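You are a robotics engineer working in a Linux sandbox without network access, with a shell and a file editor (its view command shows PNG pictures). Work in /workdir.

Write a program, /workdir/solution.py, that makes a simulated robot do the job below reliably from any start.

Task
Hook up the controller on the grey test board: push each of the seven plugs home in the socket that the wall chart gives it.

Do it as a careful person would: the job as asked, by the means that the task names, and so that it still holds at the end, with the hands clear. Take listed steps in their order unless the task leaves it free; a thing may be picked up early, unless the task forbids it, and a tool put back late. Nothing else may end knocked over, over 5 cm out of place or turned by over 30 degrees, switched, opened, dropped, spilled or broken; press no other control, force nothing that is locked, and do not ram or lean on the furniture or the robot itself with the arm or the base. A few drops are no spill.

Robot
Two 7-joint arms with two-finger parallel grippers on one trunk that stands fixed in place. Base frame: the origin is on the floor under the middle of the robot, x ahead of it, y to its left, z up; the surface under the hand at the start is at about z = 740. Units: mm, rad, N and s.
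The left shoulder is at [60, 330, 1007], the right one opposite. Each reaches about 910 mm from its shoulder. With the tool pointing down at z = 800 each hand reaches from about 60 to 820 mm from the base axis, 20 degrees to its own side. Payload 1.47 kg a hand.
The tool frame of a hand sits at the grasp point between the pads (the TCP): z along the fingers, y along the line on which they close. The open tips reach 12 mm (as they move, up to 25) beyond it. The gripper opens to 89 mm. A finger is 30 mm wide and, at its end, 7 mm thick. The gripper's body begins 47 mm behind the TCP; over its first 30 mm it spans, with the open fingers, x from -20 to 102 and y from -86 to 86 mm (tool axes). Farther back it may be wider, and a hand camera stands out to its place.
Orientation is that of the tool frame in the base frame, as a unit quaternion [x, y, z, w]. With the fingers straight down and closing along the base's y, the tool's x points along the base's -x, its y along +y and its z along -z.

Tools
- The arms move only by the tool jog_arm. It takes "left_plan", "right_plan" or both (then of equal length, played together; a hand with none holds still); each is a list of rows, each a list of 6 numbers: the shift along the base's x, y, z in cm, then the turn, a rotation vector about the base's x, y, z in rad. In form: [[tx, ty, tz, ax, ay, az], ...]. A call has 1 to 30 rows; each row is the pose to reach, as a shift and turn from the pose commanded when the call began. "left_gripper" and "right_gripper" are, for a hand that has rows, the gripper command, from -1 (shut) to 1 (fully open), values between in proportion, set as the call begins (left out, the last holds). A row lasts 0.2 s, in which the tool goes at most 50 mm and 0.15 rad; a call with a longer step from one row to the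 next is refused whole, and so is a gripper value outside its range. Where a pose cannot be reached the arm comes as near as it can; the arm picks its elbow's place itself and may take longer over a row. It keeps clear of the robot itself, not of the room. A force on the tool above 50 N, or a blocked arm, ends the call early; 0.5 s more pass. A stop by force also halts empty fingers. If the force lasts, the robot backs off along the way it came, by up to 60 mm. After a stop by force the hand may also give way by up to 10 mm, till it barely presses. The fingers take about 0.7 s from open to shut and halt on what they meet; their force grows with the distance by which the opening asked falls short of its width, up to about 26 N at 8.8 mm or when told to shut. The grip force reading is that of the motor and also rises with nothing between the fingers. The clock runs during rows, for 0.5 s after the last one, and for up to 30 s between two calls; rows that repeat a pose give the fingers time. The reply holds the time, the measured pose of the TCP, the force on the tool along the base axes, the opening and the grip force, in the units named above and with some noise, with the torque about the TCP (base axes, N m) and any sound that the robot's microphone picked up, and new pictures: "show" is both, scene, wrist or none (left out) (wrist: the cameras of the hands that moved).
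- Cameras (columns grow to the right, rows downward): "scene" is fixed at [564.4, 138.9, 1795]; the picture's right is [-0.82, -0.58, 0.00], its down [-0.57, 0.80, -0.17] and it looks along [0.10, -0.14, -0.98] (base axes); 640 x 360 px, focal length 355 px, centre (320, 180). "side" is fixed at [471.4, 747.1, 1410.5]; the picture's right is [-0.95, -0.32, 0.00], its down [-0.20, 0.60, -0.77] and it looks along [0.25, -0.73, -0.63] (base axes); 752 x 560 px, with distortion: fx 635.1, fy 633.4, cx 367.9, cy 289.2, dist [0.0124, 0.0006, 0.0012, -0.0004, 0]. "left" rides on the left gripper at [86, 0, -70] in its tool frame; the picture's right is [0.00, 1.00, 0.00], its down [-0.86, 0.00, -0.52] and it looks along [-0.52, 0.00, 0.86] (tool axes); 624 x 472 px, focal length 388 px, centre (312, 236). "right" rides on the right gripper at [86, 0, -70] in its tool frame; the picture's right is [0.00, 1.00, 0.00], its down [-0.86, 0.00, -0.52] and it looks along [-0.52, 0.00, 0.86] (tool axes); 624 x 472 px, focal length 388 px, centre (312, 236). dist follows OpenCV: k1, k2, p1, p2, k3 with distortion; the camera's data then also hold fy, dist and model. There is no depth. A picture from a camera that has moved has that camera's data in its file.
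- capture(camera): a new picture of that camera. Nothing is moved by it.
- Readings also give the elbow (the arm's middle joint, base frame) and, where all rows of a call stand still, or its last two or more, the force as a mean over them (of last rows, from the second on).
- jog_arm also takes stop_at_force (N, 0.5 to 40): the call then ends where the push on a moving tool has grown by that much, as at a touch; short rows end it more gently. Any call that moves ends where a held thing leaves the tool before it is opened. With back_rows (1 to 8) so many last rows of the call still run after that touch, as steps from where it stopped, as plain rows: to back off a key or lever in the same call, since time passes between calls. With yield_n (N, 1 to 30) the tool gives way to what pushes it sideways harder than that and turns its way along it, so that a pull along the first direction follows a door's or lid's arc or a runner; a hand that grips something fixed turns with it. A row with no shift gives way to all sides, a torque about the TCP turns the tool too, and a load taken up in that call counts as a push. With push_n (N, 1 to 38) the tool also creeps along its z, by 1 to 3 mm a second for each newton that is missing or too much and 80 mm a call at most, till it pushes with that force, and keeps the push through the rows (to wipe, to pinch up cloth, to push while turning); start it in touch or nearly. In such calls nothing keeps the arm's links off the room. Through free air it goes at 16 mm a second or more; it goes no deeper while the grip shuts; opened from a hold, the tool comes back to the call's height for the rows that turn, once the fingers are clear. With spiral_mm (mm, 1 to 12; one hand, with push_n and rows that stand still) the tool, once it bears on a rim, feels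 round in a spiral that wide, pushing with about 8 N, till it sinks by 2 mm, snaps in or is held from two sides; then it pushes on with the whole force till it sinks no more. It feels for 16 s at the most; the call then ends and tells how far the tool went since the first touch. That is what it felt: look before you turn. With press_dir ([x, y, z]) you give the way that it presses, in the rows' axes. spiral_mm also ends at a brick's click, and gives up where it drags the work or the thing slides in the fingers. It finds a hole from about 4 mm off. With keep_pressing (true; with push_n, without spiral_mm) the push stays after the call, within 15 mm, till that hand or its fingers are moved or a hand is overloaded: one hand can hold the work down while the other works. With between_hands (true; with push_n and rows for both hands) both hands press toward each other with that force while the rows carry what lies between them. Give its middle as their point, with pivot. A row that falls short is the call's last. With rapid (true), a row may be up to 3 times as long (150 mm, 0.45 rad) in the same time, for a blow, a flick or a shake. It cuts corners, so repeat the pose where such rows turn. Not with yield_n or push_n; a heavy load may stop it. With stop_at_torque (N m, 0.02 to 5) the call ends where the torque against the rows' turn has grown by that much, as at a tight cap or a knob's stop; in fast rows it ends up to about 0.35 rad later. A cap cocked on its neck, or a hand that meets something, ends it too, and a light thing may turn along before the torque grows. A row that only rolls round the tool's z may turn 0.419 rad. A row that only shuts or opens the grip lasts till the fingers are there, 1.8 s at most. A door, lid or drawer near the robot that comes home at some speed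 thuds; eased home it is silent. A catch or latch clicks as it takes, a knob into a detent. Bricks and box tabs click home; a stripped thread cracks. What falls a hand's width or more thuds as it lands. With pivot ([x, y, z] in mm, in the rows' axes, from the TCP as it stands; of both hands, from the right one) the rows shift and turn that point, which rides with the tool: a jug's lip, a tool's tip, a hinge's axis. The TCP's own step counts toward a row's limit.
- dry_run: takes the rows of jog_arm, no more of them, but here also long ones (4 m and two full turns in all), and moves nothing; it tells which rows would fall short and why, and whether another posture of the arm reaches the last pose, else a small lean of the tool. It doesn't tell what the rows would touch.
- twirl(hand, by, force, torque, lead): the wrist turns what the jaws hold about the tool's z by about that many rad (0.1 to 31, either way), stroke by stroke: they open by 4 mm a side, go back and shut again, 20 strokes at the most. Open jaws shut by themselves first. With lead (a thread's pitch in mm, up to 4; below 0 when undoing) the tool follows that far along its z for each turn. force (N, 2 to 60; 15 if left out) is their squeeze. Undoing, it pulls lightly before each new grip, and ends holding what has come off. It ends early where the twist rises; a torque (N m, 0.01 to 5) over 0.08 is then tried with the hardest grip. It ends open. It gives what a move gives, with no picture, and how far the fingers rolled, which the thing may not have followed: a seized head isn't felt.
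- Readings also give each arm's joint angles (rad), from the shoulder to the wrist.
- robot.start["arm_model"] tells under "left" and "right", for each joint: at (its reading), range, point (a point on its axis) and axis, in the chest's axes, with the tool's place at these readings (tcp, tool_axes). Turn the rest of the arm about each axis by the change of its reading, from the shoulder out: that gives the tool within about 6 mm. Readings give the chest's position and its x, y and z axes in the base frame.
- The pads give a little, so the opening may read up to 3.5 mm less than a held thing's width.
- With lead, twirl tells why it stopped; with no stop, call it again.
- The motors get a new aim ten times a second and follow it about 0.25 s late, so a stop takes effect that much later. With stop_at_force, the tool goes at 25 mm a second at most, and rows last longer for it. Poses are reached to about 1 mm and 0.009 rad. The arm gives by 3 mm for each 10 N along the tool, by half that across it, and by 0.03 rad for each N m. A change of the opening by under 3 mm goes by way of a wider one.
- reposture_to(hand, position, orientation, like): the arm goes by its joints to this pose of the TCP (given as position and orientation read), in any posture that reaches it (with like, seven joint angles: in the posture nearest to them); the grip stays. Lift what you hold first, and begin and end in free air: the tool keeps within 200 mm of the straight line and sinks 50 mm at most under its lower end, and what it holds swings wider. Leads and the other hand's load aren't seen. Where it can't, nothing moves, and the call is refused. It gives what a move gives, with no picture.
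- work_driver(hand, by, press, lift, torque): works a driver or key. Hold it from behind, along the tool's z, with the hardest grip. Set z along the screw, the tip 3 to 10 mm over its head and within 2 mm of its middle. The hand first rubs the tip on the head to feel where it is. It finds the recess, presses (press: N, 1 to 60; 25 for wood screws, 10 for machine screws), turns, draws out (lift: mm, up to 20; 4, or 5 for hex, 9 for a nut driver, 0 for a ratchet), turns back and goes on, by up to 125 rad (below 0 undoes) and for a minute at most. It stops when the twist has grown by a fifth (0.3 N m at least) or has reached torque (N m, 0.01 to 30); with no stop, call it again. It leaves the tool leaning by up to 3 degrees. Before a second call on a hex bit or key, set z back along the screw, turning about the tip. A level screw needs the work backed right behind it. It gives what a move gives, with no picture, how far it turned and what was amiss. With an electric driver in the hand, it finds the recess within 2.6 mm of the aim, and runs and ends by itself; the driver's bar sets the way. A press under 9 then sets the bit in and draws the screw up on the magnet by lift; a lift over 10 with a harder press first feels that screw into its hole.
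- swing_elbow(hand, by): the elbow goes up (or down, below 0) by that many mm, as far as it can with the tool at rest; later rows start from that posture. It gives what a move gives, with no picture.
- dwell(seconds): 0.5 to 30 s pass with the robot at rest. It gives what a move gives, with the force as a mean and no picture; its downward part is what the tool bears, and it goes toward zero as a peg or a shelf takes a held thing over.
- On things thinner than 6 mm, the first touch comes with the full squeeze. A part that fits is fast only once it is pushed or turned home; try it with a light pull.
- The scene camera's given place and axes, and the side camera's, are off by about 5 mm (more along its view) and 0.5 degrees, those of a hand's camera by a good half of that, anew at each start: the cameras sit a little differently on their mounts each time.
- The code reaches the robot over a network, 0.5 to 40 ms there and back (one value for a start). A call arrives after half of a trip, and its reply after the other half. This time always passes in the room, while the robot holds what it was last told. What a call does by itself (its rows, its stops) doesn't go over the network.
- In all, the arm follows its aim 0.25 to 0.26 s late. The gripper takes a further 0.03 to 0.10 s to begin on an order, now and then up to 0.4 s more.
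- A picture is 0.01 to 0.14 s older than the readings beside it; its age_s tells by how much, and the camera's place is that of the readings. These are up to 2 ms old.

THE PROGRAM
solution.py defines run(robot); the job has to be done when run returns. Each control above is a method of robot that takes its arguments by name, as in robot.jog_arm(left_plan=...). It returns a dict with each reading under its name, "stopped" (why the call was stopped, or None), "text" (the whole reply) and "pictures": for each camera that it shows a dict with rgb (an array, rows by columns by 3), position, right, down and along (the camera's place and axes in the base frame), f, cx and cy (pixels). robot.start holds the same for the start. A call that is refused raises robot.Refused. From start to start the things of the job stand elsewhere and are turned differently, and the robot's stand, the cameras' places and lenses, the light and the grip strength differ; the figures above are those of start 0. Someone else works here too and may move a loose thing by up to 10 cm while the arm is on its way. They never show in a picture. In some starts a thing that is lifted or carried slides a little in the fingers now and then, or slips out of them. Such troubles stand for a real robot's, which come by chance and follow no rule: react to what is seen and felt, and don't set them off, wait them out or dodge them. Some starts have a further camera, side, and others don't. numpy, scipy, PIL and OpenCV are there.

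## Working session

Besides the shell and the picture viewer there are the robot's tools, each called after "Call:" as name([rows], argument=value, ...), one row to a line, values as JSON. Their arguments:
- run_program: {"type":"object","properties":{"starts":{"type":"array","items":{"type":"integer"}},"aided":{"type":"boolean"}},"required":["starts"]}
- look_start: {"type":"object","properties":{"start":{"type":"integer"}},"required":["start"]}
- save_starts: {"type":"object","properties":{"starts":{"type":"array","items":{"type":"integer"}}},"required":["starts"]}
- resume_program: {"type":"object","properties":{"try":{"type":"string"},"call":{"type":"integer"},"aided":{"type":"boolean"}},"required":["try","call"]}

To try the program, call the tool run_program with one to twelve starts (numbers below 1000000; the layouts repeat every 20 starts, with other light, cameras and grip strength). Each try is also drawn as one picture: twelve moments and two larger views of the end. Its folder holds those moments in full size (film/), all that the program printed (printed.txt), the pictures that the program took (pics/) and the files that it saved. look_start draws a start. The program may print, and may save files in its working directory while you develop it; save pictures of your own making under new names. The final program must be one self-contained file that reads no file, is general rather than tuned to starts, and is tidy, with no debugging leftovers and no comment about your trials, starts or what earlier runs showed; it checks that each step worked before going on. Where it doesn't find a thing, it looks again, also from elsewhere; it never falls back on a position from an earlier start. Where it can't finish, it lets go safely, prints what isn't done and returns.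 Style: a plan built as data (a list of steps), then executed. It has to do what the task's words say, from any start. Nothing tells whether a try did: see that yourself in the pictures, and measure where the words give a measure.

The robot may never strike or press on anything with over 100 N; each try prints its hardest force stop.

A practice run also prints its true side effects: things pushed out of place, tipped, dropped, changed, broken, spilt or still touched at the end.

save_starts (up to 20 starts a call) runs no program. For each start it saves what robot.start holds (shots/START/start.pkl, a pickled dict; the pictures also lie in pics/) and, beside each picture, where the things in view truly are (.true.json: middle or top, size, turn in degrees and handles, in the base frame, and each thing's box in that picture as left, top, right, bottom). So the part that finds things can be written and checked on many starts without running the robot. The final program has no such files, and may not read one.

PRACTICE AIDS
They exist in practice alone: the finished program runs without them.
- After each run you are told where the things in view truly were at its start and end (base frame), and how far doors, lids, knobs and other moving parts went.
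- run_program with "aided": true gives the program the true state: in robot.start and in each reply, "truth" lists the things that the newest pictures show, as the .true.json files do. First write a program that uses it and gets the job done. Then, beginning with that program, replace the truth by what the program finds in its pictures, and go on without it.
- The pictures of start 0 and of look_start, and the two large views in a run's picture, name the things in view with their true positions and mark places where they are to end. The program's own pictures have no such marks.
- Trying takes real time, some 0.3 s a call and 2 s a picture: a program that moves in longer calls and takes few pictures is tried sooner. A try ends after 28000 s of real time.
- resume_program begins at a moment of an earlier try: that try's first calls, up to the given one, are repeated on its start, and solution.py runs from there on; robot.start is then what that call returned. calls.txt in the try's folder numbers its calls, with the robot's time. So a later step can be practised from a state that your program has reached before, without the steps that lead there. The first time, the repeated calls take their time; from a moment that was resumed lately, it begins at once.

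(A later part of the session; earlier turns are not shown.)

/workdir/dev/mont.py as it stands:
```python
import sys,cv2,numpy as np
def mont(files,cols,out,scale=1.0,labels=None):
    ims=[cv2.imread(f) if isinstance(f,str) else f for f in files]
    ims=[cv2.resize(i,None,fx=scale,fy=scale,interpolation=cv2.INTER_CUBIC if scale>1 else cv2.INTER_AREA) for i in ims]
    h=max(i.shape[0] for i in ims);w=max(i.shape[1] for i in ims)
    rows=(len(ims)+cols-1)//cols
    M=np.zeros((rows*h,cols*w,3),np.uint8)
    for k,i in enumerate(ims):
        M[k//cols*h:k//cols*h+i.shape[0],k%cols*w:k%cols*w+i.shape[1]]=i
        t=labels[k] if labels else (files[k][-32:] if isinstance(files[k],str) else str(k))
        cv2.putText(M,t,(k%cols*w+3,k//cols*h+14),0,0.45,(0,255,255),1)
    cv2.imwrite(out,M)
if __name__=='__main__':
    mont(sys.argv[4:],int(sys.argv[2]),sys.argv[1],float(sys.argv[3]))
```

```bash
cd /workdir && cat src/f_job.py
```

```text
# ---------------------------------------------------------------- the job

OVERVIEW = (-133, 0, 256)  # of the TCP, in the rail frame
OTHER_VIEWS = [(-183, 110, 256), (-183, -110, 256), (-83, 130, 256), (-83, -130, 256)]
SAFE_HEIGHT = 125.0  # of the TCP over the mouths: the finger tips clear everything on the board
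CLOSE_HEIGHT = 110.0  # for a close look
CARRY_LIFT = 45.0
PUSHES = ((0.8, 22), (2.5, 22), (0.8, 26), (-1.2, 26), (4.5, 28))  # height over the mouth's middle, and force
FIRM_GRIPS = (-11, -8, -15, -19)  # of the TCP along the plug; the fingers end short of the shoulder
END_GRIPS = (-25, -2, 6, 14, 26, -46)  # good for drawing a plug out from among other things
MOST_FAILURES = 7  # for one plug
MOST_STEPS = 60

Hold = namedtuple("Hold", "plug in_hand along backwards")


class Job:
    def __init__(self, robot):
        self.robot = robot
        self.left, self.right = self.hands = Hand(robot, "left"), Hand(robot, "right")
        self.active = self.rail = self.sockets = self.planner = None
        self.latched, self.home, self.ajar, self.loose, self.leads = set(), set(), {}, {}, {}
        self.moved, self.failed, self.tried = Counter(), Counter(), Counter()

    def attempt(self, step):
        """Carries out one step; True if it worked."""
        try:
            getattr(self, step.action)(*(item for item in step[1:] if item is not None))
        except (StepFailed, self.robot.Refused) as trouble:
            print(f"{step.action}: {trouble}")
            return False
        return True

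    # -- moving about

    def rise(self, hand):
        climb = (self.rail.pos[2] if self.rail else BENCH_HEIGHT + 24) + SAFE_HEIGHT - hand.aim.pos[2]
        if climb > 20:
            top = tool_pose(hand.aim.pos + [0, 0, climb], wrap(hand.aim.yaw + np.pi))
            hand.move(Frame(hand.aim.pos + [0, 0, min(climb, 40)], top.rot),
                      top.shifted([min(hand.spare_reach(top.pos) - 12, 0), 0, 0]))

    def park(self, hand):
        self.let_go(hand)
        hand.travel(tool_pose([500, hand.side * 340, BENCH_HEIGHT + 280]))

    def use(self, hand):
        """Takes the other hand out of the way and brings this one over the board."""
        if self.active is not hand:
            self.park(self.right if hand is self.left else self.left)
            self.active = hand
            self.rise(hand)
            hand.travel(self.viewing_pose(hand))

    def viewing_pose(self, hand, place=OVERVIEW):
        return tool_pose(hand.within_reach(self.rail.world(place)), self.rail.yaw)

    def look_from(self, hand, place=OVERVIEW):
        self.rise(hand)
        hand.move(self.viewing_pose(hand, place), gap=FULL_GAP)
        return hand.look()

    def reach(self, hand, *poses):
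        """The least spare reach of a hand that carries a plug between these (x, y, yaw) of the rail frame."""
        places = [self.rail.world(np.multiply(pose, [1, 1, 0]) + [FIRM_GRIPS[0], 0, 50]) for pose in poses]
        return np.min(np.broadcast_arrays(*map(hand.spare_reach, places)), axis=0)

    def can_carry(self, *poses):
        return np.maximum(self.reach(self.left, *poses), self.reach(self.right, *poses)) > 10

    def best_hand(self, *poses):
        hand = max(self.hands, key=lambda hand: min(self.reach(hand, *poses), 40) + 15 * (hand is self.active))
        if self.reach(hand, *poses) < 10:
            hand = max(self.hands, key=lambda hand: self.reach(hand, *poses))
        self.use(hand)
        return hand

    def flat(self, plug):
        return np.array([*self.rail.local(plug.pos)[:2], wrap(plug.yaw - self.rail.yaw)])

    # -- getting to know the place

    def find_sockets(self):
        guesses = guess_rails(View(self.robot.start["pictures"]["scene"]), 1)
        guesses += [Frame([x, y, guesses[0].pos[2]], 0.0) for x in (700, 620) for y in (50, -50, 150, -150)]
        for guess in guesses:
            self.rail = guess
            hand = self.left if guess.pos[1] > 0 else self.right
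            self.use(hand)
            self.rail = find_rail(self.look_from(hand))
            if self.rail:
                return
        raise StepFailed("the row of sockets was not found")

    def read_chart(self):
        hand = self.active
        for back, sideways, height, pitch in ((-90, 0, 240, 0.95), (-120, 40, 300, 0.8), (-60, -40, 200, 1.05)):
            hand.move(tool_pose(self.rail.world([back, sideways, height]), self.rail.yaw, pitch))
            self.sockets = read_chart(hand.look(), self.rail)
            if self.sockets:
                break
        hand.travel(self.viewing_pose(hand))
        if not self.sockets:
            raise StepFailed("the wall chart could not be read")
        self.planner = Planner(self.sockets, self.can_carry)

    def calibrate(self, hand):
        """Finds this hand's camera error and the sockets as this arm sees and feels them."""
        self.use(hand)
        views = [self.look_from(hand)]
        for yaw, pitch, height in ((0.7, 0.0, 125), (0.0, 0.3, 110), (0.0, 0.0, 110)):
            pos = hand.within_reach(self.rail.world([-30, hand.side * 50, height]), 25)
            hand.move(tool_pose(pos, self.rail.yaw + hand.side * yaw, pitch))
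            views.append(hand.look())
        rail, _, share = calibrate(views, find_rail(views[0]) or self.rail)
        if share < 0.3:
            raise StepFailed("the sockets did not match in the hand's pictures")
        board = self.feel_board(hand, TopView(views[0], rail, np.arange(-200, 0, 1.0), np.arange(-180, 180, 1.0)))
        rail, mount, share = calibrate(views, rail, board + MOUTH_HEIGHT)
        if share < 0.45:
            raise StepFailed("what the hand saw and what it felt do not agree")
        self.rail, hand.rail, hand.mount = rail, rail, mount

    def feel_board(self, hand, top):
        """Touches a bare spot of the board with the finger tips and returns its height."""
        bare = (top.clear > 0) & ~top.leads & (top.white < 0.6)
        room = cv2.distanceTransform(np.pad(bare, 1).astype(np.uint8), cv2.DIST_L2, 3)[1:-1, 1:-1] * top.step
        spots = top.rail.world(top.cells * [1, 1, 0]) + [0, 0, finger_tip(0) - MOUTH_HEIGHT]
        merit = np.minimum(room, 32) - 0.02 * np.abs(top.cells[..., 1] - hand.side * 50)
        spot = tool_pose(spots.reshape(-1, 3)[np.argmax(merit - 99 * (hand.spare_reach(spots) < 30))], top.rail.yaw)
        hand.move(spot.shifted([0, 0, 100]), spot.shifted([0, 0, 25]), step=25, gap=0)
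        touched = hand.touches(spot.shifted([0, 0, 7]), 4, 4) or hand.touches(spot.shifted([0, 0, -10]), 1, 3)
        height = hand.tool.pos[2] + PAD_GIVE
        self.rise(hand)
        if not touched or abs(height - spot.pos[2]) > 6:
            raise StepFailed("the board was not where it was seen")
        return height - finger_tip(0)

    def unseen(self):
        return [name for name in LEADS if name not in {*self.home, *self.ajar, *self.loose}]

    def survey(self):
        """Finds each plug, in its socket or on the board; looks from elsewhere for those not seen."""
        last_seen = {name: (*self.flat(plug)[:2] + [10, 0], CLOSE_HEIGHT) for name, plug in self.loose.items()}
        self.home, self.ajar, self.loose, self.leads = set(), {}, {}, {}
        for place in [OVERVIEW] + OTHER_VIEWS:
            if self.unseen():
                self.attempt(Step("search", place))
        for name, place in last_seen.items():
            if name in self.unseen():
                self.attempt(Step("search", place))

    def search(self, place):
        hand = self.active if place == OVERVIEW else self.best_hand([*place[:2], 0])
        top = TopView(self.look_from(hand, place), hand.rail, np.arange(-280, 10, 1.0), np.arange(-300, 280, 1.0))
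        for name in self.unseen():
            if name in self.latched and not top.shows_socket(self.sockets[name]):
                continue
            self.leads[name] = top.lead_points(name)
            seated = top.find_seated(name, self.sockets[name])
            if seated and name in self.latched and hand.rail.local(seated.pos)[0] > -PLUG_SHOULDER - 4:
                self.home.add(name)
            elif seated:
                self.ajar[name] = seated
            elif plug := top.find_plug(name):
                self.loose[name] = plug
                self.latched.discard(name)

    def close_look(self, hand, name):
        """Looks at the plug from just above, and follows it if it has been moved."""
        for _ in range(3):
            x, y, _ = self.flat(self.loose[name])
            top = TopView(self.look_from(hand, (x + 10, y, CLOSE_HEIGHT)), hand.rail,
                          np.arange(x - 90, x + 70, 0.5), np.arange(y - 110, y + 110, 0.5))
            plug = top.find_plug(name)
            if plug is None:
                break
            shift, self.loose[name] = np.linalg.norm(plug.pos - self.loose[name].pos), plug
            if shift < 25:
                return top
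        raise StepFailed(f"the {name} plug is not where it was")

    # -- taking and leaving a plug

    def choose_grip(self, top, name):
        """Where along the plug the fingers have most room, and how high their tips must stay."""
        plug, half, low = self.loose[name], LEADS[name].width / 2, 3 - LEADS[name].height / 2
        strangers = sum(mask for other, mask in top.masks.items() if other != name) > 0
        neighbours = np.vstack([np.full((1, 2), 999.0)]
                               + [plug_points(other, self.flat(p)) for other, p in self.loose.items() if other != name])
        neighbours = plug.local(self.rail.world(np.pad(neighbours, ((0, 0), (0, 1)))))
        options = []
        for rank, along in enumerate(FIRM_GRIPS + END_GRIPS):
            xs = np.linspace(along - 16, along + 16, 17)
            sides = np.outer([-1, 1], np.linspace(half + 1.5, half + FINGER_ROOM + 1, 8)).ravel()
            beside = top.at(top.leads, plug.world(grid(xs, sides, [low]))).mean()
            across = top.at(strangers, plug.world(grid(xs, np.linspace(1 - half, half - 1, 7), [-low + 5]))).mean()
            blocked = np.any((np.abs(neighbours[:, 0] - along) < 19) & (np.abs(neighbours[:, 1]) < half + FINGER_ROOM))
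            blocked |= self.rail.local(plug.world([along + 15, 0, 0]))[0] > -7
            cost = (0.05 * rank + 1.5 * (along in END_GRIPS) + 3 * beside + 30 * across + 5 * blocked
                    + 0.9 * self.tried[name, along])
            options.append((cost, along, 6.5 if beside > 0.01 and PLUG_REAR < along + 10 < PLUG_TIP + 10 else 2.8))
        _, along, height = min(options)
        self.tried[name, along] += 1
        return along, height

    def grasp(self, hand, name, plug, along, height):
        """Takes the plug with the finger tips `height` over its underside."""
        lead = LEADS[name]
        yaw, backwards = hand.yaw_for(plug)
        goal = tool_pose(plug.world([along, 0, height - lead.height / 2 + finger_tip(lead.width)]), yaw)
        opening = lead.width + 9 + 30 * abs(np.sin(yaw - plug.yaw))
        hand.move(goal.shifted([0, 0, 100 + self.rail.pos[2] - plug.pos[2] - 14]), gap=opening)
        hand.move(goal.shifted([0, 0, 35]), step=20)
        if hand.touches(goal, 3, 4):
            if hand.tool.pos[2] - goal.pos[2] + height > 8:
                raise StepFailed(f"a finger met something beside the {name} plug")
            hand.jog([hand.aim.shifted([0, 0, 1.2])])
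        hand.set_gap(0)
        least = lead.width - 1.5 if PLUG_REAR - 10 < along < PLUG_SHOULDER + 10 else 2
        if not least < hand.gap < lead.width + 1.5:
            raise StepFailed(f"the {name} plug is not between the fingers")
        x, _, z = hand.tool.local(plug.pos)
        in_hand = Frame([x, 0, z], FINGERS_DOWN * turn(np.pi * backwards))
        return Hold(hand.tool.times(in_hand), in_hand, along, backwards)

    def take(self, hand, name):
        """Takes a loose plug.  One that can be had only by an end, or backwards, is laid down again
        so that it can be taken well; then None is returned."""
        top = self.close_look(hand, name)
        hold = self.grasp(hand, name, self.loose[name], *self.choose_grip(top, name))
        if hold.backwards:
            self.put_down(hand, name, hold, Frame(hold.plug.pos, self.rail.yaw), 12)
        elif hold.along in END_GRIPS:
            room = -50 - self.flat(hold.plug)[0]
            shift = min(room, 35) if hold.along > -10 and room > 15 else -35
            self.put_down(hand, name, hold, hold.plug.shifted(shift * hold.plug.axes[:, 0] * [1, 1, 0]), 1.5)
        else:
            return hold

    def carry(self, hand, name, hold, goal, lift, stop_over=0.0):
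        """Lifts the held plug, takes it across and lowers it to `stop_over` above the goal."""
        end, gap = goal.times(hold.in_hand.inverse()), hand.gap
        start, level = hand.aim, hand.aim.pos[2] + lift
        hand.move(start.shifted([0, 0, min(lift, 7)]), start.shifted([0, 0, lift]),
                  end.shifted([0, 0, level - end.pos[2]]), end.shifted([0, 0, min(stop_over, level - end.pos[2])]),
                  step=14)
        if hand.gap < gap - 2:
            raise StepFailed(f"the {name} plug slipped out of the fingers")
        return end

    def put_down(self, hand, name, hold, goal, lift):
        end = self.carry(hand, name, hold, goal, lift, 12)
        hand.touches(end.shifted([0, 0, -0.5]), 2, 3)
        self.let_go(hand)

    def let_go(self, hand):
        if hand.gap < 40:
            hand.set_gap(max(hand.gap, 12) + 9)
        self.rise(hand)

    # -- the steps

    def set_aside(self, name, spot):
        hand = self.best_hand(self.flat(self.loose[name]), spot)
        hold = self.take(hand, name)
        if hold:
            self.moved[name] += 1
            goal = hand.rail.times(Frame([*spot[:2], LEADS[name].height / 2 - MOUTH_HEIGHT], spot[2]))
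            self.put_down(hand, name, hold, goal, CARRY_LIFT / 2)

    def plug_in(self, name, number):
        hand = self.best_hand(self.flat(self.loose[name]), self.planner.mouths[name])
        hold = self.take(hand, name)
        if not hold:
            return
        standoff = self.carry(hand, name, hold, hand.rail.times(Frame([-PLUG_TIP - 22, socket_y(number), 0], 0.0)),
                              CARRY_LIFT)
        ready = standoff.shifted(16 * hand.rail.axes[:, 0] + self.sight(hand, name, hold))
        for height, force in PUSHES:
            hand.move(ready.shifted([0, 0, height]), step=5)
            if self.push_home(hand, name, force):
                self.let_go(hand)
                return
        hand.move(standoff, step=8)
        self.put_down(hand, name, hold, Frame(hold.plug.pos, hold.plug.yaw), CARRY_LIFT / 2)
        raise StepFailed(f"the {name} plug would not go into socket {number}")

    def sight(self, hand, name, hold):
        """The shift that puts the held plug's nose in line with its socket, from a picture of both."""
        view, tool = hand.look(), hand.tool
        view.clear[:] = 1
        nose, nose_share = fit_edges([view], lambda *_: held_outline(name), tool.times(hold.in_hand).shifted,
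                                     [0, 0, 0], [2, 1, 0.05], (9, 5, 2.5, 2))
        socket, socket_share = fit_edges([view], lambda *_: socket_edges(self.sockets[name]), hand.rail.shifted,
                                         [0, 0, 0], [0.05, 1, 1], (5, 3, 2))
        return socket * [0, 1, 0] * (socket_share > 0.35) - nose * (nose_share > 0.45)

    def push_home(self, hand, name, force):
        """Pushes the held plug straight in and tries it with a light pull; True if it is fast.
        One that holds without having snapped is pushed once more, harder."""
        ahead, gap = hand.rail.axes[:, 0], hand.gap
        for push in (force, force + 8):
            hand.touches(hand.aim.shifted(32 * ahead), 1.2, push)
            snapped, pushed = "snap" in hand.reply["text"], hand.tool
            hand.touches(Frame(pushed.pos - 7 * ahead, hand.aim.rot), 0.6, 4)
            if hand.gap < gap - 2:
                raise StepFailed(f"the {name} plug left the fingers at the socket")
            if (pushed.pos - hand.tool.pos) @ ahead > 3:
                return False
            if snapped:
                break
        self.latched.add(name)
        return True

    def press_home(self, name):
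        """For a plug that sits in its socket but is not known to be home."""
        hand = self.best_hand(self.planner.mouths[name])
        self.rise(hand)
        self.grasp(hand, name, self.ajar[name], FIRM_GRIPS[0] - 2, 0.0)
        self.latched.discard(name)
        if not self.push_home(hand, name, PUSHES[-1][1]):
            raise StepFailed(f"the {name} plug did not latch")
        self.let_go(hand)

    # -- the whole

    def make_plan(self):
        def hopeful(plugs):
            return {name: plug for name, plug in plugs.items() if self.failed[name] < MOST_FAILURES}

        loose = {name: self.flat(plug) for name, plug in hopeful(self.loose).items()}
        return ([Step("press_home", name) for name in hopeful(self.ajar)]
                + self.planner.plan(loose, self.leads, self.moved, self.failed))

    def went_as_planned(self, step):
        """Looks at the board; True if the step's plug is where it should be and the others have stayed."""
        expected = {name: self.flat(plug) for name, plug in self.loose.items() if name != step.subject}
        home = set(self.home)
        if step.action == "set_aside":
            expected[step.subject] = step.target
        else:
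            home.add(step.subject)
        self.survey()
        return (home == self.home and set(expected) == set(self.loose)
                and all(np.linalg.norm((self.flat(self.loose[name]) - pose) * [1, 1, 30]) < 10
                        for name, pose in expected.items()))

    def prepare(self):
        """Finds the sockets, reads the chart, calibrates the hands and finds the plugs; True if all worked."""
        steps = [Step("find_sockets"), Step("read_chart"), Step("calibrate", self.left),
                 Step("calibrate", self.right), Step("survey")]
        return all(any(self.attempt(step) for _ in range(4)) for step in steps)

    def wire_up(self):
        """Follows the plan while the board bears it out, and plans anew when it does not."""
        plan = self.make_plan()
        for _ in range(MOST_STEPS):
            if not plan:
                return
            step = plan.pop(0)
            if not self.attempt(step):
                self.failed[step.subject] += 1
                self.attempt(Step("let_go", self.active))
            if not self.went_as_planned(step):
                plan = self.make_plan()

    def finish(self):
        """Leaves the hands open and clear of the board, and tells what is not done."""
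        for hand in sorted(self.hands, key=lambda hand: hand is not self.active):
            self.attempt(Step("park", hand))
        missing = [name for name in LEADS if name not in self.home]
        print("Not plugged in: " + ", ".join(missing) if missing else "All seven plugs are home.")


def run(robot):
    job = Job(robot)
    try:
        if job.prepare():
            job.wire_up()
    finally:
        job.finish()
```

```bash
cd /workdir && cat dev/tail2.py && cat dev/t_plan.py && cat dev/layouts.py && cat dev/showlog.py && ls runs && ls runs/010_start2 | head -30 && cat dev/sub.py
```

```text
import pickle, traceback, time as _time
np.set_printoptions(precision=2,suppress=True,linewidth=200)
class Spy:
    def __init__(s,r):
        s.r=r; s.start=r.start; s.Refused=r.Refused; s.n=0; s.truth={}; s.log=[]; s.last=r.start; s.tag=''; s.pics={}
    def __getattr__(s,k):
        def f(**kw):
            r=getattr(s.r,k)(**kw); s.n+=1
            if k in('jog_arm','reposture_to'): s.last=r
            for t in r.get('truth',[]) or []: s.truth[t['name']]=t
            s.log.append((s.n,s.tag,k,kw,{a:b for a,b in r.items() if a not in('pictures',)}))
            if k=='capture': cv2.imwrite(f'c{s.n:03d}_{kw["camera"]}.jpg',r['pictures'][kw['camera']]['rgb'][...,::-1],[cv2.IMWRITE_JPEG_QUALITY,92]); s.pics[s.n]={a:b for a,b in r['pictures'][kw['camera']].items() if a!='rgb'}
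            if r.get('stopped') and 'as much as' not in r['stopped']: print('      STOP',s.n,r['stopped'])
            if r.get('heard') and r['heard']!='snap': print('      heard',s.n,r['heard'])
            return r
        return f
def _wrap(cls,name,after):
    orig=getattr(cls,name)
    def f(self,*a,**k):
        r=orig(self,*a,**k); after(self,r,*a); return r
    setattr(cls,name,f)
def _fmt(st): return f'{st.action}:{getattr(st.subject,"name",st.subject)}'+('' if st.target is None else f':{np.round(st.target).astype(int).tolist()}')
_do=Job.attempt
def do(self,st):
    if st.action!='search': self.robot.tag=_fmt(st)
    if st.subject!=OVERVIEW: print(self.robot.n,f"t={self.robot.last['time_s']}",_fmt(st))
    return _do(self,st)
Job.attempt=do
def _sv(j,r):
    print('    survey',j.robot.n,'home',sorted(n[:3] for n in j.home),'unl',{n:j.flat(p)[0].round(1) for n,p in j.ajar.items()},' '.join(f'{n[:3]}({f[0]:.0f},{f[1]:.0f},{np.degrees(f[2]):.0f})' for n,f in ((n,j.flat(p)) for n,p in sorted(j.loose.items()))))
_wrap(Job,'survey',_sv)
_wrap(Job,'make_plan',lambda j,r:print('    PLAN',' '.join(_fmt(s) for s in r)))
_wrap(Job,'calibrate',lambda j,r,h:print('    ',h.name,h.rail.pos,np.degrees(h.rail.yaw).round(2),h.mount[:3]))
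_wrap(Job,'choose_grip',lambda j,r,top,n:print('    grip',j.robot.n,r,j.flat(j.loose[n])*[1,1,57.3]))
def _gr(j,r,h,n,*a):
    print('    held',j.robot.n,h.name,'gap',h.gap,'in_hand',r.in_hand.pos,'tipz',round(h.tool.pos[2]-25.2-744,1))
    if DEV_PICS: h.look()
DEV_PICS=False
_wrap(Job,'grasp',_gr)
_wrap(Job,'sight',lambda j,r,*a:print('    sight',j.robot.n,r))
def _ph(j,r,h,*a):
    L=j.robot.log[-3:]; p0=np.array(L[0][4][h.name+'_position'])
    print('    push',j.robot.n,r,' | '.join(f"{np.array(x[h.name+'_position'])-p0} {x.get('heard') or ''} {'' if x['stopped'] else 'nostop'}" for n,t,k,kw,x in L[1:]))
_wrap(Job,'push_home',_ph)
_run=run
def run(robot):
    robot=Spy(robot); t=_time.process_time()
    try: _run(robot)
    except Exception: traceback.print_exc(); print(traceback.format_exc())
    print('cpu',round(_time.process_time()-t))
    pickle.dump(robot.log,open('log.pkl','wb')); pickle.dump(robot.pics,open('pics.pkl','wb'))
exec(open('/workdir/dev/load.py').read())
from layouts import *
SOCK={'green': 1, 'red': 2, 'yellow': 3, 'orange': 4, 'purple': 5, 'black': 6, 'blue': 7}
class Rb: pass
for s in range(20):
    rb=Rb(); rb.start=pickle.load(open(f'/workdir/shots/{s}/start.pkl','rb'))
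    hands=[Hand(rb,'left'),Hand(rb,'right')]; rail=Frame([698,RAILY.get(s,40),764],0.)
    def can(a,b):
        pts=[rail.world(np.asarray(p)*[1,1,0]+[-11,0,40]) for p in (a,b)]
        return np.any([np.minimum(h.spare_reach(pts[0]),h.spare_reach(pts[1]))>10 for h in hands],axis=0)
    t=time.time(); P=Planner(SOCK,can)
    loose={n:np.array([x,y,np.radians(a)]) for n,(x,y,a) in plugs(s).items()}
    leads={n:lead_courses(n,p)[0] for n,p in loose.items()}
    steps=P.plan(loose,leads,Counter(),Counter())
    out=[];home=[]
    for a,n,tg in steps:
        if a=='plug_in':
            c=min([float(clearance(n,loose[n],leads[o])) for o in home]+[99]); out.append(f'{n[:3].upper()}'+(f'[{c:.0f}]' if c<25 else '')); home.append(n); leads[n]=P.seated[n]
        else:
            out.append(f'{n[:3]}({loose[n][0]:.0f},{loose[n][1]:.0f}>{tg[0]:.0f},{tg[1]:.0f})'); loose[n]=tg; leads[n]=lead_courses(n,tg)[0]; home.append(n) if 0 else None
    print(s,len(steps),' '.join(out),round(time.time()-t,1))
import json,glob,numpy as np
def layout(s):
    T={}
    for f in glob.glob(f'/workdir/shots/{s}/pics/*.true.json'):
        for x in json.load(open(f))['things']: T[x['name']]=x
    return T
RAILY={6:-60,10:-10,19:-10,12:90,15:90,16:90,17:90,3:140}
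def plugs(s):
    T=layout(s);Y=RAILY.get(s,40);out={}
    for n in 'red yellow green purple blue orange black'.split():
        p=T.get(n+' lead plug')
        if p: out[n]=(p['centre'][0]-698,p['centre'][1]-Y,((p['yaw']+90+90)%180)-90)
    return out
if __name__=='__main__':
    for s in range(20): print(f'{s:2d}',' '.join(f'{n[:3]}({x:4.0f},{y:4.0f},{a:3.0f})' for n,(x,y,a) in plugs(s).items()))
import sys,pickle,numpy as np
from scipy.spatial.transform import Rotation as R
np.set_printoptions(precision=2,suppress=True,linewidth=220)
L=pickle.load(open(sys.argv[1]+'/log.pkl','rb'))
a,b=int(sys.argv[2]),int(sys.argv[3])
for n,tag,k,kw,r in L:
    if not a<=n<=b: continue
    h='left' if ('left_plan' in kw or kw.get('hand')=='left' or kw.get('camera')=='left') else 'right'
    if k=='capture':
        print(n,'capture',h,[(t['name'],t.get('middle'),t.get('turn')) for t in r.get('truth',[]) or [] if 'plug' in t['name'] and t['name'].split()[0] in tag]); continue
    if h+'_position' not in r: print(n,k); continue
    q=R.from_quat(r[h+'_orientation'])*R.from_quat([0,1,0,0]).inv()
    pl=kw.get(h+'_plan')
    print(n,k[:3],h[0],r['time_s'],np.array(r[h+'_position']),'rot',np.degrees(q.as_rotvec()),'F',r[h+'_wrist_force'],'T',r[h+'_ft_torque'],'gap',r[h+'_finger_gap'],r[h+'_grip_force'],'|',len(pl) if pl else '',np.array(pl[-1][:3])*10 if pl else '',{a:(round(b,2) if isinstance(b,float) else b) for a,b in kw.items() if not a.endswith('plan') and k=='jog_arm'},(r.get('stopped') or '')[:30],r.get('heard',''))
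002_start0
003_start0
003_start3
003_start6
004_start0
005_start0
006_start0
007_start0
008_start1
008_start13
008_start4
008_start6
009_start13
009_start19
009_start3
010_start0
010_start2
010_start5
010_start7
010_start8
010_start9
c006_left.jpg
c008_left.jpg
c012_left.jpg
c014_left.jpg
c016_left.jpg
c018_left.jpg
c029_right.jpg
c031_right.jpg
c033_right.jpg
c035_right.jpg
c041_right.jpg
c047_left.jpg
c057_left.jpg
c059_left.jpg
c065_left.jpg
c072_left.jpg
c074_left.jpg
c076_left.jpg
c078_left.jpg
c080_left.jpg
c082_left.jpg
c084_left.jpg
c094_left.jpg
c096_left.jpg
c098_left.jpg
c100_left.jpg
c102_left.jpg
c104_left.jpg
c110_left.jpg
c117_left.jpg
def sub(f,a,b):
    s=open('/workdir/'+f).read(); assert s.count(a)==1,(f,a,s.count(a)); open('/workdir/'+f,'w').write(s.replace(a,b))
```

```bash
cd /workdir && grep -v "^c[0-9]" runs/010_start2/printed.txt | head -150
```

```text
0 t=0.0 find_sockets:None
6 t=9.2 read_chart:None
10 t=17.8 calibrate:left
     left [697.57  39.97 763.89] -0.21 [ 0.39  1.24 10.23]
22 t=34.9 calibrate:right
     right [696.24  42.15 763.9 ] 0.04 [ 2.92 -1.89  3.08]
39 t=61.2 survey:None
    survey 41 home [] unl {} bla(-106,-168,6) blu(-74,-27,-1) gre(-96,65,-9) ora(-126,-103,-3) pur(-132,-13,9) red(-124,182,2) yel(-92,125,1)
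    PLAN set_aside:yellow:[-138, 125, 0] plug_in:red:2 set_aside:green:[-150, 50, 0] plug_in:yellow:3 plug_in:green:1 plug_in:black:6 set_aside:orange:[-112, -88, 0] plug_in:blue:7 plug_in:orange:4 plug_in:purple:5
41 t=63.6 set_aside:yellow:[-138, 125, 0]
    grip 47 (-11, 2.8) [-90.84 122.93   0.78]
    held 51 left gap 21.9 in_hand [-11.4    0.    21.31] tipz 3.0
    survey 57 home [] unl {} bla(-106,-169,5) blu(-74,-29,-1) gre(-95,63,-11) ora(-125,-105,-3) pur(-131,-15,9) red(-123,180,2) yel(-126,118,-13)
    PLAN plug_in:red:2 set_aside:green:[-150, 50, 0] plug_in:yellow:3 plug_in:green:1 set_aside:orange:[-100, -88, 0] plug_in:blue:7 plug_in:orange:4 plug_in:purple:5 plug_in:black:6
57 t=91.0 plug_in:red:2
    grip 59 (-11, 2.8) [-123.18  179.39    2.3 ]
    held 63 left gap 21.9 in_hand [-10.7    0.    20.88] tipz 2.6
    sight 65 [ 0.61  0.   -0.  ]
    push 68 True [14.7  0.   0.1] snap  | [14.4  0.  -0.2]  
72 t=119.8 search:(-183, 110, 256)
74 t=122.9 search:(-183, -110, 256)
76 t=125.2 search:(-83, 130, 256)
78 t=127.7 search:(-83, -130, 256)
80 t=129.7 search:(np.float64(-113.18202861202823), np.float64(179.3853949520054), 110.0)
    survey 82 home [] unl {} bla(-106,-170,6) blu(-73,-29,-2) gre(-95,62,-11) ora(-125,-105,-4) pur(-131,-16,9) yel(-126,118,-13)
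    PLAN set_aside:green:[-150, 50, 0] plug_in:yellow:3 plug_in:green:1 set_aside:orange:[-100, -88, 0] plug_in:blue:7 plug_in:orange:4 plug_in:purple:5 plug_in:black:6
82 t=132.4 set_aside:green:[-150, 50, 0]
    grip 84 (-11, 2.8) [-95.09  62.27 -11.16]
    held 88 left gap 14.1 in_hand [-11.05   0.    22.3 ] tipz 3.0
94 t=150.8 search:(-183, 110, 256)
96 t=154.0 search:(-183, -110, 256)
98 t=156.3 search:(-83, 130, 256)
100 t=158.8 search:(-83, -130, 256)
    survey 102 home [] unl {} bla(-106,-169,6) blu(-74,-28,-1) gre(-148,47,-18) ora(-126,-104,-3) pur(-131,-15,9) yel(-127,118,-14)
    PLAN plug_in:yellow:3 plug_in:green:1 plug_in:black:6 set_aside:orange:[-112, -88, 0] plug_in:blue:7 plug_in:orange:4 plug_in:purple:5
102 t=160.9 plug_in:yellow:3
    grip 104 (-8, 2.8) [-126.58  117.91  -12.68]
    held 108 left gap 22.0 in_hand [-7.5   0.   21.72] tipz 3.4
    sight 110 [ 0.84  0.11 -0.  ]
    push 113 True [16.1  0.   0.1] snap  | [15.9  0.  -0.2]  
117 t=187.9 search:(-183, 110, 256)
119 t=190.7 search:(-183, -110, 256)
121 t=193.0 search:(-83, 130, 256)
123 t=195.5 search:(-83, -130, 256)
125 t=197.6 search:(np.float64(-116.5806338295271), np.float64(117.90532104906744), 110.0)
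    survey 127 home [] unl {} bla(-106,-170,6) blu(-73,-29,-1) gre(-147,47,-18) ora(-125,-105,-4) pur(-131,-16,9)
    PLAN plug_in:green:1 set_aside:orange:[-100, -88, 0] plug_in:blue:7 plug_in:orange:4 plug_in:purple:5 plug_in:black:6
127 t=200.0 plug_in:green:1
    grip 129 (-8, 2.8) [-147.27   46.36  -18.24]
    held 133 left gap 14.1 in_hand [-8.09  0.   22.12] tipz 2.8
    sight 135 [0.52 0.66 0.  ]
    push 138 True [15.2 -1.3  0.5] snap  | [14.9 -1.4  0.2]  
142 t=226.3 search:(-183, 110, 256)
144 t=229.4 search:(-183, -110, 256)
146 t=231.7 search:(-83, 130, 256)
148 t=234.4 search:(-83, -130, 256)
150 t=236.4 search:(np.float64(-137.27205321403918), np.float64(46.35900953879121), 110.0)
    survey 152 home [] unl {} bla(-106,-170,6) blu(-74,-29,-1) ora(-125,-105,-3) pur(-131,-15,9)
    PLAN set_aside:orange:[-100, -88, 0] plug_in:blue:7 plug_in:orange:4 plug_in:purple:5 plug_in:black:6
152 t=239.3 set_aside:orange:[-100, -88, 0]
    grip 154 (-8, 2.8) [-124.47 -105.22   -3.02]
    held 158 left gap 13.8 in_hand [-8.12  0.   22.  ] tipz 2.7
164 t=257.2 search:(-183, 110, 256)
166 t=259.9 search:(-183, -110, 256)
168 t=262.3 search:(-83, 130, 256)
170 t=264.8 search:(-83, -130, 256)
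    survey 172 home [] unl {} bla(-104,-169,3) blu(-73,-29,-2) ora(-100,-91,1) pur(-130,-15,9)
172 t=267.0 plug_in:blue:7
    grip 178 (-11, 2.8) [-74.43 -26.02  -2.07]
    held 182 right gap 13.9 in_hand [-10.96   0.    22.7 ] tipz 3.4
    sight 184 [-0.2  -1.38 -0.  ]
    push 187 True [16.3 -0.2  0.9] snap  | [16.  -0.1  0.7]  
191 t=300.6 search:(-183, 110, 256)
193 t=302.8 search:(-183, -110, 256)
195 t=305.1 search:(-83, 130, 256)
201 t=313.1 search:(-83, -130, 256)
203 t=315.9 search:(np.float64(-64.42581680058753), np.float64(-26.015467131302103), 110.0)
    survey 205 home [] unl {} bla(-105,-167,2) ora(-101,-89,0) pur(-132,-13,9)
    PLAN plug_in:orange:4 plug_in:purple:5 plug_in:black:6
205 t=318.5 plug_in:orange:4
    grip 207 (-11, 2.8) [-99.62 -91.21   0.75]
    held 211 left gap 13.8 in_hand [-10.39   0.    21.94] tipz 2.6
    sight 213 [ 0.37  0.3  -0.  ]
    push 216 True [15.5  0.2  0.4] snap  | [15.3  0.3  0.2]  
220 t=343.8 search:(-183, 110, 256)
222 t=346.0 search:(-183, -110, 256)
224 t=348.4 search:(-83, 130, 256)
226 t=350.9 search:(-83, -130, 256)
228 t=353.1 search:(np.float64(-89.62282741383336), np.float64(-91.21204302917357), 110.0)
    survey 230 home [] unl {} bla(-72,-146,-42) pur(-131,-15,9)
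    PLAN plug_in:purple:5 plug_in:black:6
230 t=355.0 plug_in:purple:5
    grip 232 (-11, 2.8) [-130.52  -15.67    8.86]
    held 236 left gap 13.9 in_hand [-11.22   0.    21.61] tipz 2.3
    sight 238 [ 0.67  0.14 -0.  ]
    push 241 True [16.5  0.   0. ] snap  | [16.2  0.2 -0.3]  
245 t=381.3 search:(-183, 110, 256)
247 t=383.3 search:(-183, -110, 256)
249 t=385.6 search:(-83, 130, 256)
251 t=388.1 search:(-83, -130, 256)
253 t=390.2 search:(np.float64(-120.51782119006228), np.float64(-15.672100243520243), 110.0)
    survey 255 home [] unl {} bla(-72,-146,-42)
    PLAN plug_in:black:6
255 t=392.1 plug_in:black:6
    grip 261 (26, 2.8) [ -71.7  -145.11  -43.25]
plug_in: a finger met something beside the black plug
264 t=406.4 let_go:right
268 t=411.6 search:(-183, 110, 256)
270 t=413.5 search:(-183, -110, 256)
272 t=415.9 search:(-83, 130, 256)
278 t=425.4 search:(-83, -130, 256)
    survey 280 home [] unl {} bla(-76,-144,-45)
    PLAN plug_in:black:6
280 t=427.4 plug_in:black:6
    grip 286 (26, 2.8) [ -73.29 -144.99  -43.62]
      STOP 291 stopped in row 1 (right hand): the force on the tool passed its limit at 50 N (the readings are from after the stop); the commanded pose is now the measured one
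plug_in: the right hand did not get there (stopped in row 1 (right hand): the force on the tool passed its limit at 50 N (the readings are from after the stop); the commanded pose is now the measured one)
291 t=444.5 let_go:right
295 t=454.2 search:(-183, 110, 256)
297 t=456.4 search:(-183, -110, 256)
299 t=458.6 search:(-83, 130, 256)
306 t=476.0 search:(-83, -130, 256)
    survey 308 home [] unl {} bla(-67,-157,-34)
    PLAN plug_in:black:6
308 t=478.2 plug_in:black:6
    grip 314 (-25, 6.5) [ -69.91 -157.06  -25.7 ]
plug_in: the black plug is not between the fingers
318 t=498.4 let_go:right
322 t=508.1 search:(-183, 110, 256)
324 t=510.2 search:(-183, -110, 256)
326 t=512.4 search:(-83, 130, 256)
333 t=532.5 search:(-83, -130, 256)
    survey 335 home [] unl {} bla(-67,-156,-26)
    PLAN plug_in:black:6
335 t=534.6 plug_in:black:6
    grip 341 (-46, 2.8) [ -68.34 -154.16  -16.78]
plug_in: the black plug is not between the fingers
345 t=556.3 let_go:right
349 t=565.9 search:(-183, 110, 256)
351 t=567.9 search:(-183, -110, 256)
353 t=570.0 search:(-83, 130, 256)
360 t=588.6 search:(-83, -130, 256)
    survey 362 home [] unl {} bla(-69,-157,-35)
    PLAN plug_in:black:6
362 t=590.7 plug_in:black:6
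    grip 368 (-46, 2.8) [ -69.05 -154.32  -16.88]
plug_in: the black plug is not between the fingers
372 t=610.7 let_go:right
376 t=620.7 search:(-183, 110, 256)
378 t=622.9 search:(-183, -110, 256)
```

```bash
cd /workdir && python dev/mont.py /tmp/m.png 3 0.85 runs/010_start2/c041_right.jpg runs/010_start2/c207*.jpg runs/010_start2/c220*.jpg runs/010_start2/c261*.jpg runs/010_start2/c286*.jpg runs/010_start2/c314*.jpg; python dev/layouts.py; python dev/showlog.py runs/010_start2 286 293
```

```text
 0 red( -97, 177,  2) yel( -73,  90,-11) gre(-152,  45, -7) pur(-140,   3,  2) blu( -68, -27,  0) ora( -67,-126,  0) bla( -46,-188, -1)
 1 red( -85, 175, 11) yel( -68, 103, -2) gre( -84,  40,-11) pur(-100,  -9, 12) blu(-116, -56, 11) ora( -82, -94,-10) bla( -38,-169,  4)
 2 red(-124, 182,  3) yel( -92, 125,  1) gre( -96,  65,-11) pur(-132, -13,  9) blu( -74, -26, -2) ora(-126,-103, -3) bla(-106,-168,  6)
 3 red( -65, 166,  6) yel( -66,  86, -9) gre(-119,  48, -4) pur(-107,  -3,  7) blu(-109, -42, -1) ora(-118,-119, -8) bla( -56,-177,  4)
 4 red( -93, 137,  7) yel(-119,  96, -1) gre(-143,  57, -3) pur( -89,  -3, 14) blu( -72, -69,  2) ora(-129,-104, -1) bla( -71,-137, -3)
 5 red(-125, 132, -1) yel(-135,  78,  1) gre(-130,  30, -5) pur( -79, -19, 11) blu(-139, -52,  8) ora(-102,-101, -8) bla( -62,-190,  5)
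 6 red(-119, 134,  1) yel( -94,  87, -1) gre(-145,  48, -9) pur( -80,   1,  1) blu( -85, -49, 11) ora( -66,-139,-12) bla( -72,-184,  4)
 7 red( -85, 160,  6) yel(-133,  84, -6) gre(-125,  40, -9) pur(-124, -16,  2) blu(-140, -59,  5) ora( -74,-105, -8) bla( -79,-149,  4)
 8 red( -87, 172, -2) yel( -62, 113, -3) gre(-106,  57,-11) pur( -81, -18, 14) blu( -68, -68, 11) ora(-117,-110, -2) bla( -56,-138,  1)
 9 red(-131, 161,  9) yel(-107, 104,  3) gre(-133,  35, -6) pur(-124, -22,  2) blu( -94, -56,  9) ora(-117,-136, -5) bla( -96,-188,  9)
10 red( -94, 134, -1) yel(-102,  86, -8) gre(-101,  41, -6) pur( -83, -16,  8) blu( -85, -50,  2) ora( -68,-138, -8) bla( -99,-185,  1)
11 red(-110, 146, 12) yel(-102,  93, -3) gre( -93,  45, -7) pur(-105,  -8,  9) blu(-103, -72,  0) ora(-115,-136, -6) bla( -39,-190,  7)
12 red( -71, 146,  9) yel(-132, 115, -6) gre(-142,  67, -3) pur(-123,  -7,  7) blu(-137, -66, -1) ora(-113,-115,  1) bla( -78,-152,  6)
13 red( -58, 166,  5) yel( -59, 111, -5) gre(-103,  62,-15) pur( -96, -19,  7) blu(-134, -53,  0) ora(-118,-111,  3) bla( -96,-173,  8)
14 red(-130, 138,  3) yel( -74, 109, -4) gre(-150,  30, -9) pur(-110,  -2,  1) blu(-114, -57, -2) ora(-102, -90, -1) bla(-100,-157,  0)
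15 red(-116, 147,  2) yel( -75,  80,  3) gre(-153,  63,  0) pur( -77, -24,  5) blu(-135, -59,  4) ora(-125,-114,-11) bla(-111,-164,  4)
16 red(-114, 139,  3) yel( -96,  93, -6) gre( -90,  49, -7) pur( -72, -13,  0) blu(-133, -63,  9) ora( -75, -87, -6) bla( -98,-176,  3)
17 red( -55, 143, 12) yel(-127, 107, -6) gre(-106,  71, -1) pur(-145,  12,  3) blu( -99, -22,  0) ora( -55,-107, -4) bla( -41,-184,  5)
18 red( -77, 148, 11) yel(-108,  92,  1) gre(-127,  34,-10) pur( -74,  -4, 10) blu( -93, -56,  7) ora(-124, -92,-10) bla( -53,-181,  0)
19 red( -90, 183,  3) yel( -98, 106, -1) gre(-144,  32,-13) pur( -92, -13,  8) blu( -96, -65,  8) ora( -59, -99, -7) bla( -66,-147,  2)
286 capture right [('black lead plug', None, None)]
287 jog r 438.2 [ 641.7 -120.6  872.2] rot [  0.23  -0.12 -43.69] F [0.1, -0.7, 0.2] T [0.01, 0.0, 0.04] gap 26.0 0.2 | 8 [ 12.08 -18.08  -1.88] {'right_gripper': -0.41}  
288 jog r 439.7 [ 641.5 -121.   806.5] rot [  0.     0.12 -43.69] F [-0.1, -0.1, 0.3] T [-0.01, 0.03, 0.01] gap 26.0 0.1 | 5 [  0.08  -0.08 -65.12] {}  
289 jog r 442.9 [ 643.  -120.6  776.5] rot [  0.12   0.12 -43.79] F [0.5, -0.8, 2.1] T [0.01, -0.03, 0.01] gap 26.1 0.1 | 12 [  0.16   0.08 -34.84] {'stop_at_force': 4} stopped in row 12 (right hand) 
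290 jog r 443.6 [ 642.  -120.3  777.1] rot [  0.     0.12 -43.69] F [0.9, -0.7, 0.9] T [0.01, -0.02, 0.0] gap 26.1 0.2 | 1 [0.  0.  1.2] {}  
291 jog r 444.5 [ 643.2 -121.9  778.5] rot [ -0.35  -0.23 -43.79] F [-0.1, -0.9, -1.0] T [0.01, 0.01, 0.0] gap 0.0 0.0 | 3 [0. 0. 0.] {'right_gripper': -1.0} stopped in row 1 (right hand): 
292 jog r 450.4 [ 643.6 -121.1  778.2] rot [  0.23  -0.35 -43.79] F [-0.1, -0.3, -0.2] T [-0.02, -0.02, -0.01] gap 0.0 0.0 | 3 [0. 0. 0.] {'right_gripper': -0.53}  
293 jog r 452.1 [ 643.2 -120.9  889.6] rot [  0.23   0.12 -43.79] F [-0.2, 0.1, 0.2] T [0.0, -0.03, 0.03] gap 0.0 0.1 | 6 [  0.    0.  110.4] {}  
```

View /tmp/m.png

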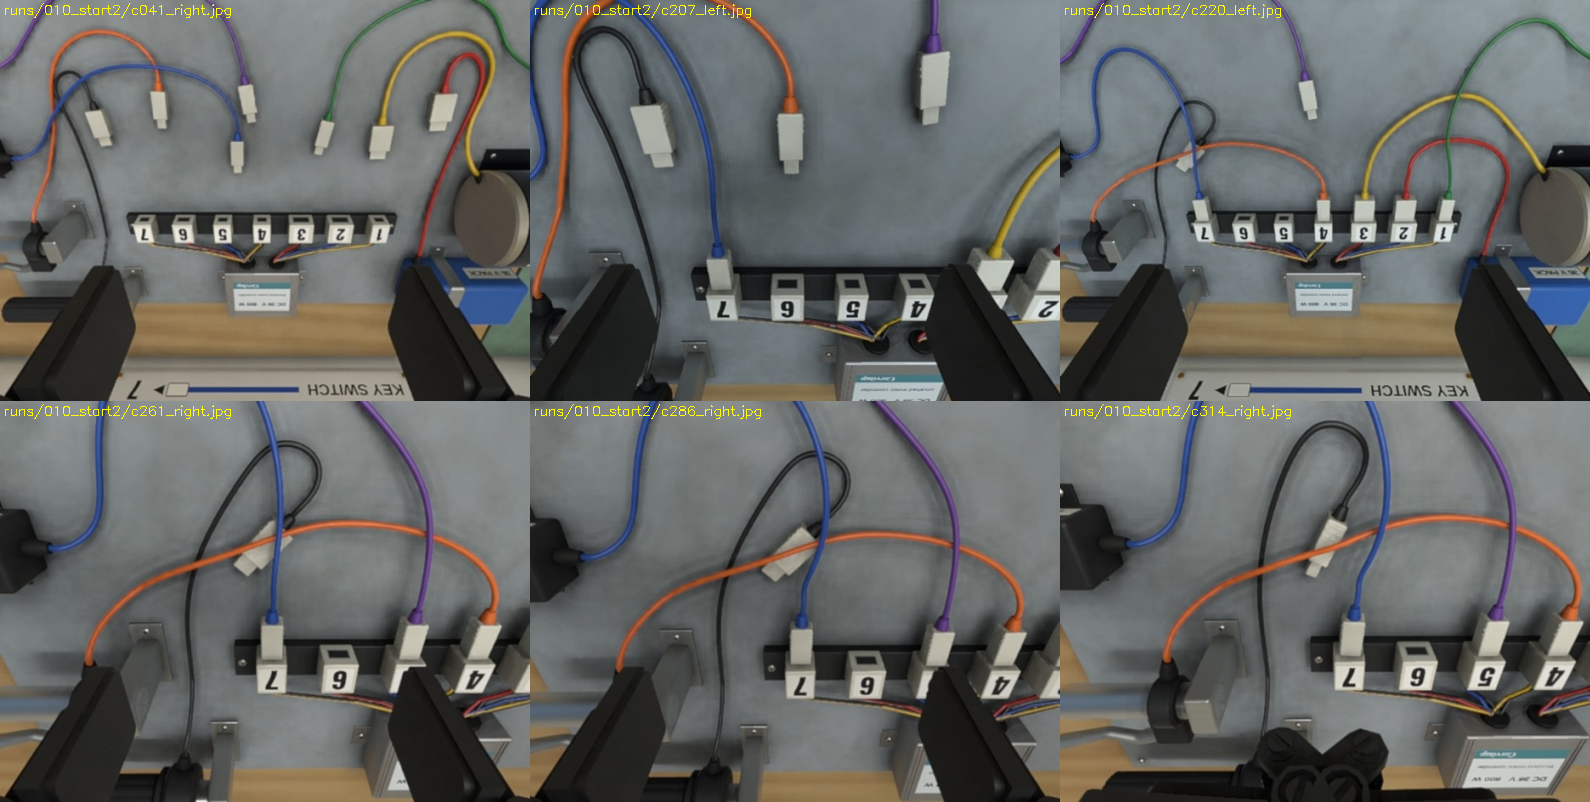

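```bash
cd /workdir && cat > dev/drags.py <<'EOF'
import re,sys,glob
for d in sorted(sum((glob.glob(a) for a in sys.argv[1:]),[])):
    print('==',d); last=None; step=''; out=[]
    for l in open(d+'/printed.txt'):
        m=re.match(r'\d+ t=\S+ (set_aside|plug_in|press_home):(\w+):?(.*)',l)
        if m: step=(m[2][:3].upper() if m[1]=='plug_in' else m[1][0]+':'+m[2][:3]+m[3].replace(' ','')); who=m[2][:3]
        if re.match(r'\w+: ',l): step+=' !'+l.strip()[:70]
        if l.startswith('    survey'):
            cur={n:tuple(map(int,(x,y,a))) for n,x,y,a in re.findall(r'(\w{3})\((-?\d+),(-?\d+),(-?\d+)\)',l)}
            if last is None: print('  ',' '.join(f'{n}{p}'.replace(' ','') for n,p in cur.items()))
            else:
                mv=[f'{n}{last[n]}>{p}'.replace(' ','') for n,p in cur.items() if n in last and (n==who or abs(p[0]-last[n][0])+abs(p[1]-last[n][1])+abs(p[2]-last[n][2])/2>9)]
                out.append(step+('{'+' '.join(mv)+'}' if mv else ''))
            last=cur
    print('  ',' '.join(out))
EOF
python dev/drags.py 'runs/008*' 'runs/009*' 'runs/010*'
```

```text
== runs/008_start1
   bla(-38,-169,4) blu(-116,-56,10) gre(-84,40,-9) ora(-82,-94,-9) pur(-101,-9,12) red(-86,175,12) yel(-68,103,-1)
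   s:yel[-125,88,0]{yel(-68,103,-1)>(-121,87,-26)} RED GRE YEL s:ora[-125,-100,0]{ora(-84,-94,-10)>(-126,-99,1)} BLA s:pur[-125,0,0]{pur(-100,-9,12)>(-122,1,12)} ORA BLU
== runs/008_start13
   bla(-96,-173,7) blu(-134,-54,-1) gre(-104,62,-15) ora(-118,-111,3) pur(-96,-19,7) red(-58,166,5) yel(-60,111,-5)
   s:gre[-150,50,0]{gre(-104,62,-15)>(-148,49,-21)} YEL RED{red(-59,167,5)>(-39,127,21)} s:pur[-125,-12,0]{pur(-97,-18,7)>(-125,-11,6)} ORA{bla(-97,-172,8)>(-82,-158,-11) ora(-119,-111,1)>(-118,-111,3)} BLA ORA BLU
== runs/008_start4
   bla(-72,-137,-4) blu(-73,-69,1) gre(-144,57,-1) ora(-130,-104,-1) pur(-90,-4,13) red(-94,137,7) yel(-119,95,-1)
   RED GRE YEL s:blu[-125,-62,0]{blu(-73,-69,-1)>(-122,-62,11)} BLA s:pur[-125,0,0]{pur(-90,-4,13)>(-123,1,12)} ORA BLU
== runs/008_start6
   bla(-71,-184,4) blu(-85,-49,10) gre(-145,49,-7) ora(-66,-139,-12) pur(-80,1,1) red(-119,135,1) yel(-94,87,-2)
   s:yel[-175,100,0]{yel(-94,87,-2)>(-168,95,-30)}
== runs/009_start13
   bla(-96,-173,8) blu(-134,-54,0) gre(-104,62,-16) ora(-118,-112,0) pur(-96,-19,7) red(-58,166,6) yel(-60,111,-5)
   s:gre[-150,50,0]{gre(-104,62,-16)>(-149,48,-21)} YEL RED GRE s:pur[-125,-12,0]{pur(-97,-19,8)>(-126,-12,5)} ORA BLA BLU PUR
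== runs/009_start19
   bla(-66,-148,1) blu(-96,-65,7) gre(-144,33,-15) ora(-59,-99,-7) pur(-92,-13,8) red(-90,183,2) yel(-99,107,0)
   s:yel[-138,125,0]{yel(-99,107,0)>(-131,120,-6)} RED{yel(-131,120,-6)>(-134,114,-11)} YEL GRE s:bla[-100,-175,0] BLU PUR ORA
== runs/009_start3
   bla(-57,-177,3) blu(-110,-42,-1) gre(-120,48,-4) ora(-119,-119,-9) pur(-108,-3,7) red(-66,165,6) yel(-66,86,-10)
   GRE YEL RED BLA p:bla ORA BLU p:bla p:red PUR
== runs/010_start0
   bla(-46,-188,-2) blu(-68,-27,0) gre(-152,45,-6) ora(-68,-126,-1) pur(-141,3,2) red(-96,177,2) yel(-72,90,-11)
   s:yel[-138,112,0]{yel(-72,90,-11)>(-122,98,-28)} RED YEL GRE s:ora[-112,-75,0]{blu(-67,-26,-1)>(-81,-33,0) ora(-66,-125,-2)>(-107,-76,17)} BLA BLU ORA PUR
== runs/010_start2
   bla(-106,-168,6) blu(-74,-27,-1) gre(-96,65,-9) ora(-126,-103,-3) pur(-132,-13,9) red(-124,182,2) yel(-92,125,1)
   s:yel[-138,125,0]{yel(-92,125,1)>(-126,118,-13)} RED s:gre[-150,50,0]{gre(-95,62,-11)>(-148,47,-18)} YEL GRE s:ora[-100,-88,0]{ora(-125,-105,-3)>(-100,-91,1)} BLU ORA{bla(-105,-167,2)>(-72,-146,-42)} PUR BLA !plug_in: a finger met something beside the black plug{bla(-72,-146,-42)>(-76,-144,-45)} BLA !plug_in: the right hand did not get there (stopped in row 1 (right han{bla(-76,-144,-45)>(-67,-157,-34)} BLA !plug_in: the black plug is not between the fingers{bla(-67,-157,-34)>(-67,-156,-26)} BLA !plug_in: the black plug is not between the fingers{bla(-67,-156,-26)>(-69,-157,-35)} BLA !plug_in: the black plug is not between the fingers{bla(-69,-157,-35)>(-69,-157,-34)} BLA !plug_in: the black plug is not where it was{bla(-69,-157,-34)>(-69,-158,-34)} BLA !plug_in: the black plug is not where it was{bla(-69,-158,-34)>(-69,-157,-34)}
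== runs/010_start5
   bla(-63,-190,5) blu(-140,-52,8) gre(-130,30,-5) ora(-102,-102,-9) pur(-79,-20,10) red(-125,131,-1) yel(-135,78,3)
   RED GRE YEL s:ora[-125,-162,0]{ora(-103,-102,-8)>(-129,-162,-22)} BLA s:pur[-125,0,0]{pur(-79,-19,11)>(-122,2,17)} ORA BLU PUR
== runs/010_start7
   bla(-79,-149,4) blu(-140,-59,4) gre(-125,41,-9) ora(-75,-105,-8) pur(-124,-16,2) red(-85,160,6) yel(-133,84,-5)
   RED GRE YEL s:ora[-138,-125,0]{ora(-74,-106,-8)>(-133,-124,8)} BLA ORA BLU PUR
== runs/010_start8
   bla(-56,-138,0) blu(-68,-68,11) gre(-106,58,-9) ora(-118,-110,-2) pur(-82,-18,14) red(-87,171,-2) yel(-62,113,-2)
   s:yel[-162,100,0]{yel(-62,113,-2)>(-120,93,-27)} RED GRE{gre(-105,56,-10)>(-73,47,-12)} GRE YEL s:blu[-138,-62,0]{blu(-68,-70,10)>(-131,-61,23)} BLA s:pur[-125,-12,0]{pur(-82,-19,14)>(-122,-12,12)} ORA BLU PUR
== runs/010_start9
   bla(-97,-188,9) blu(-95,-57,9) gre(-133,36,-6) ora(-118,-137,-5) pur(-125,-23,2) red(-131,160,9) yel(-108,104,3)
   s:yel[-138,100,0]{yel(-108,104,3)>(-134,98,-10)} RED YEL GRE s:blu[-125,-88,0]{blu(-95,-57,8)>(-126,-87,0)} ORA{bla(-97,-188,9)>(-84,-174,-12)} BLA BLU PUR
```

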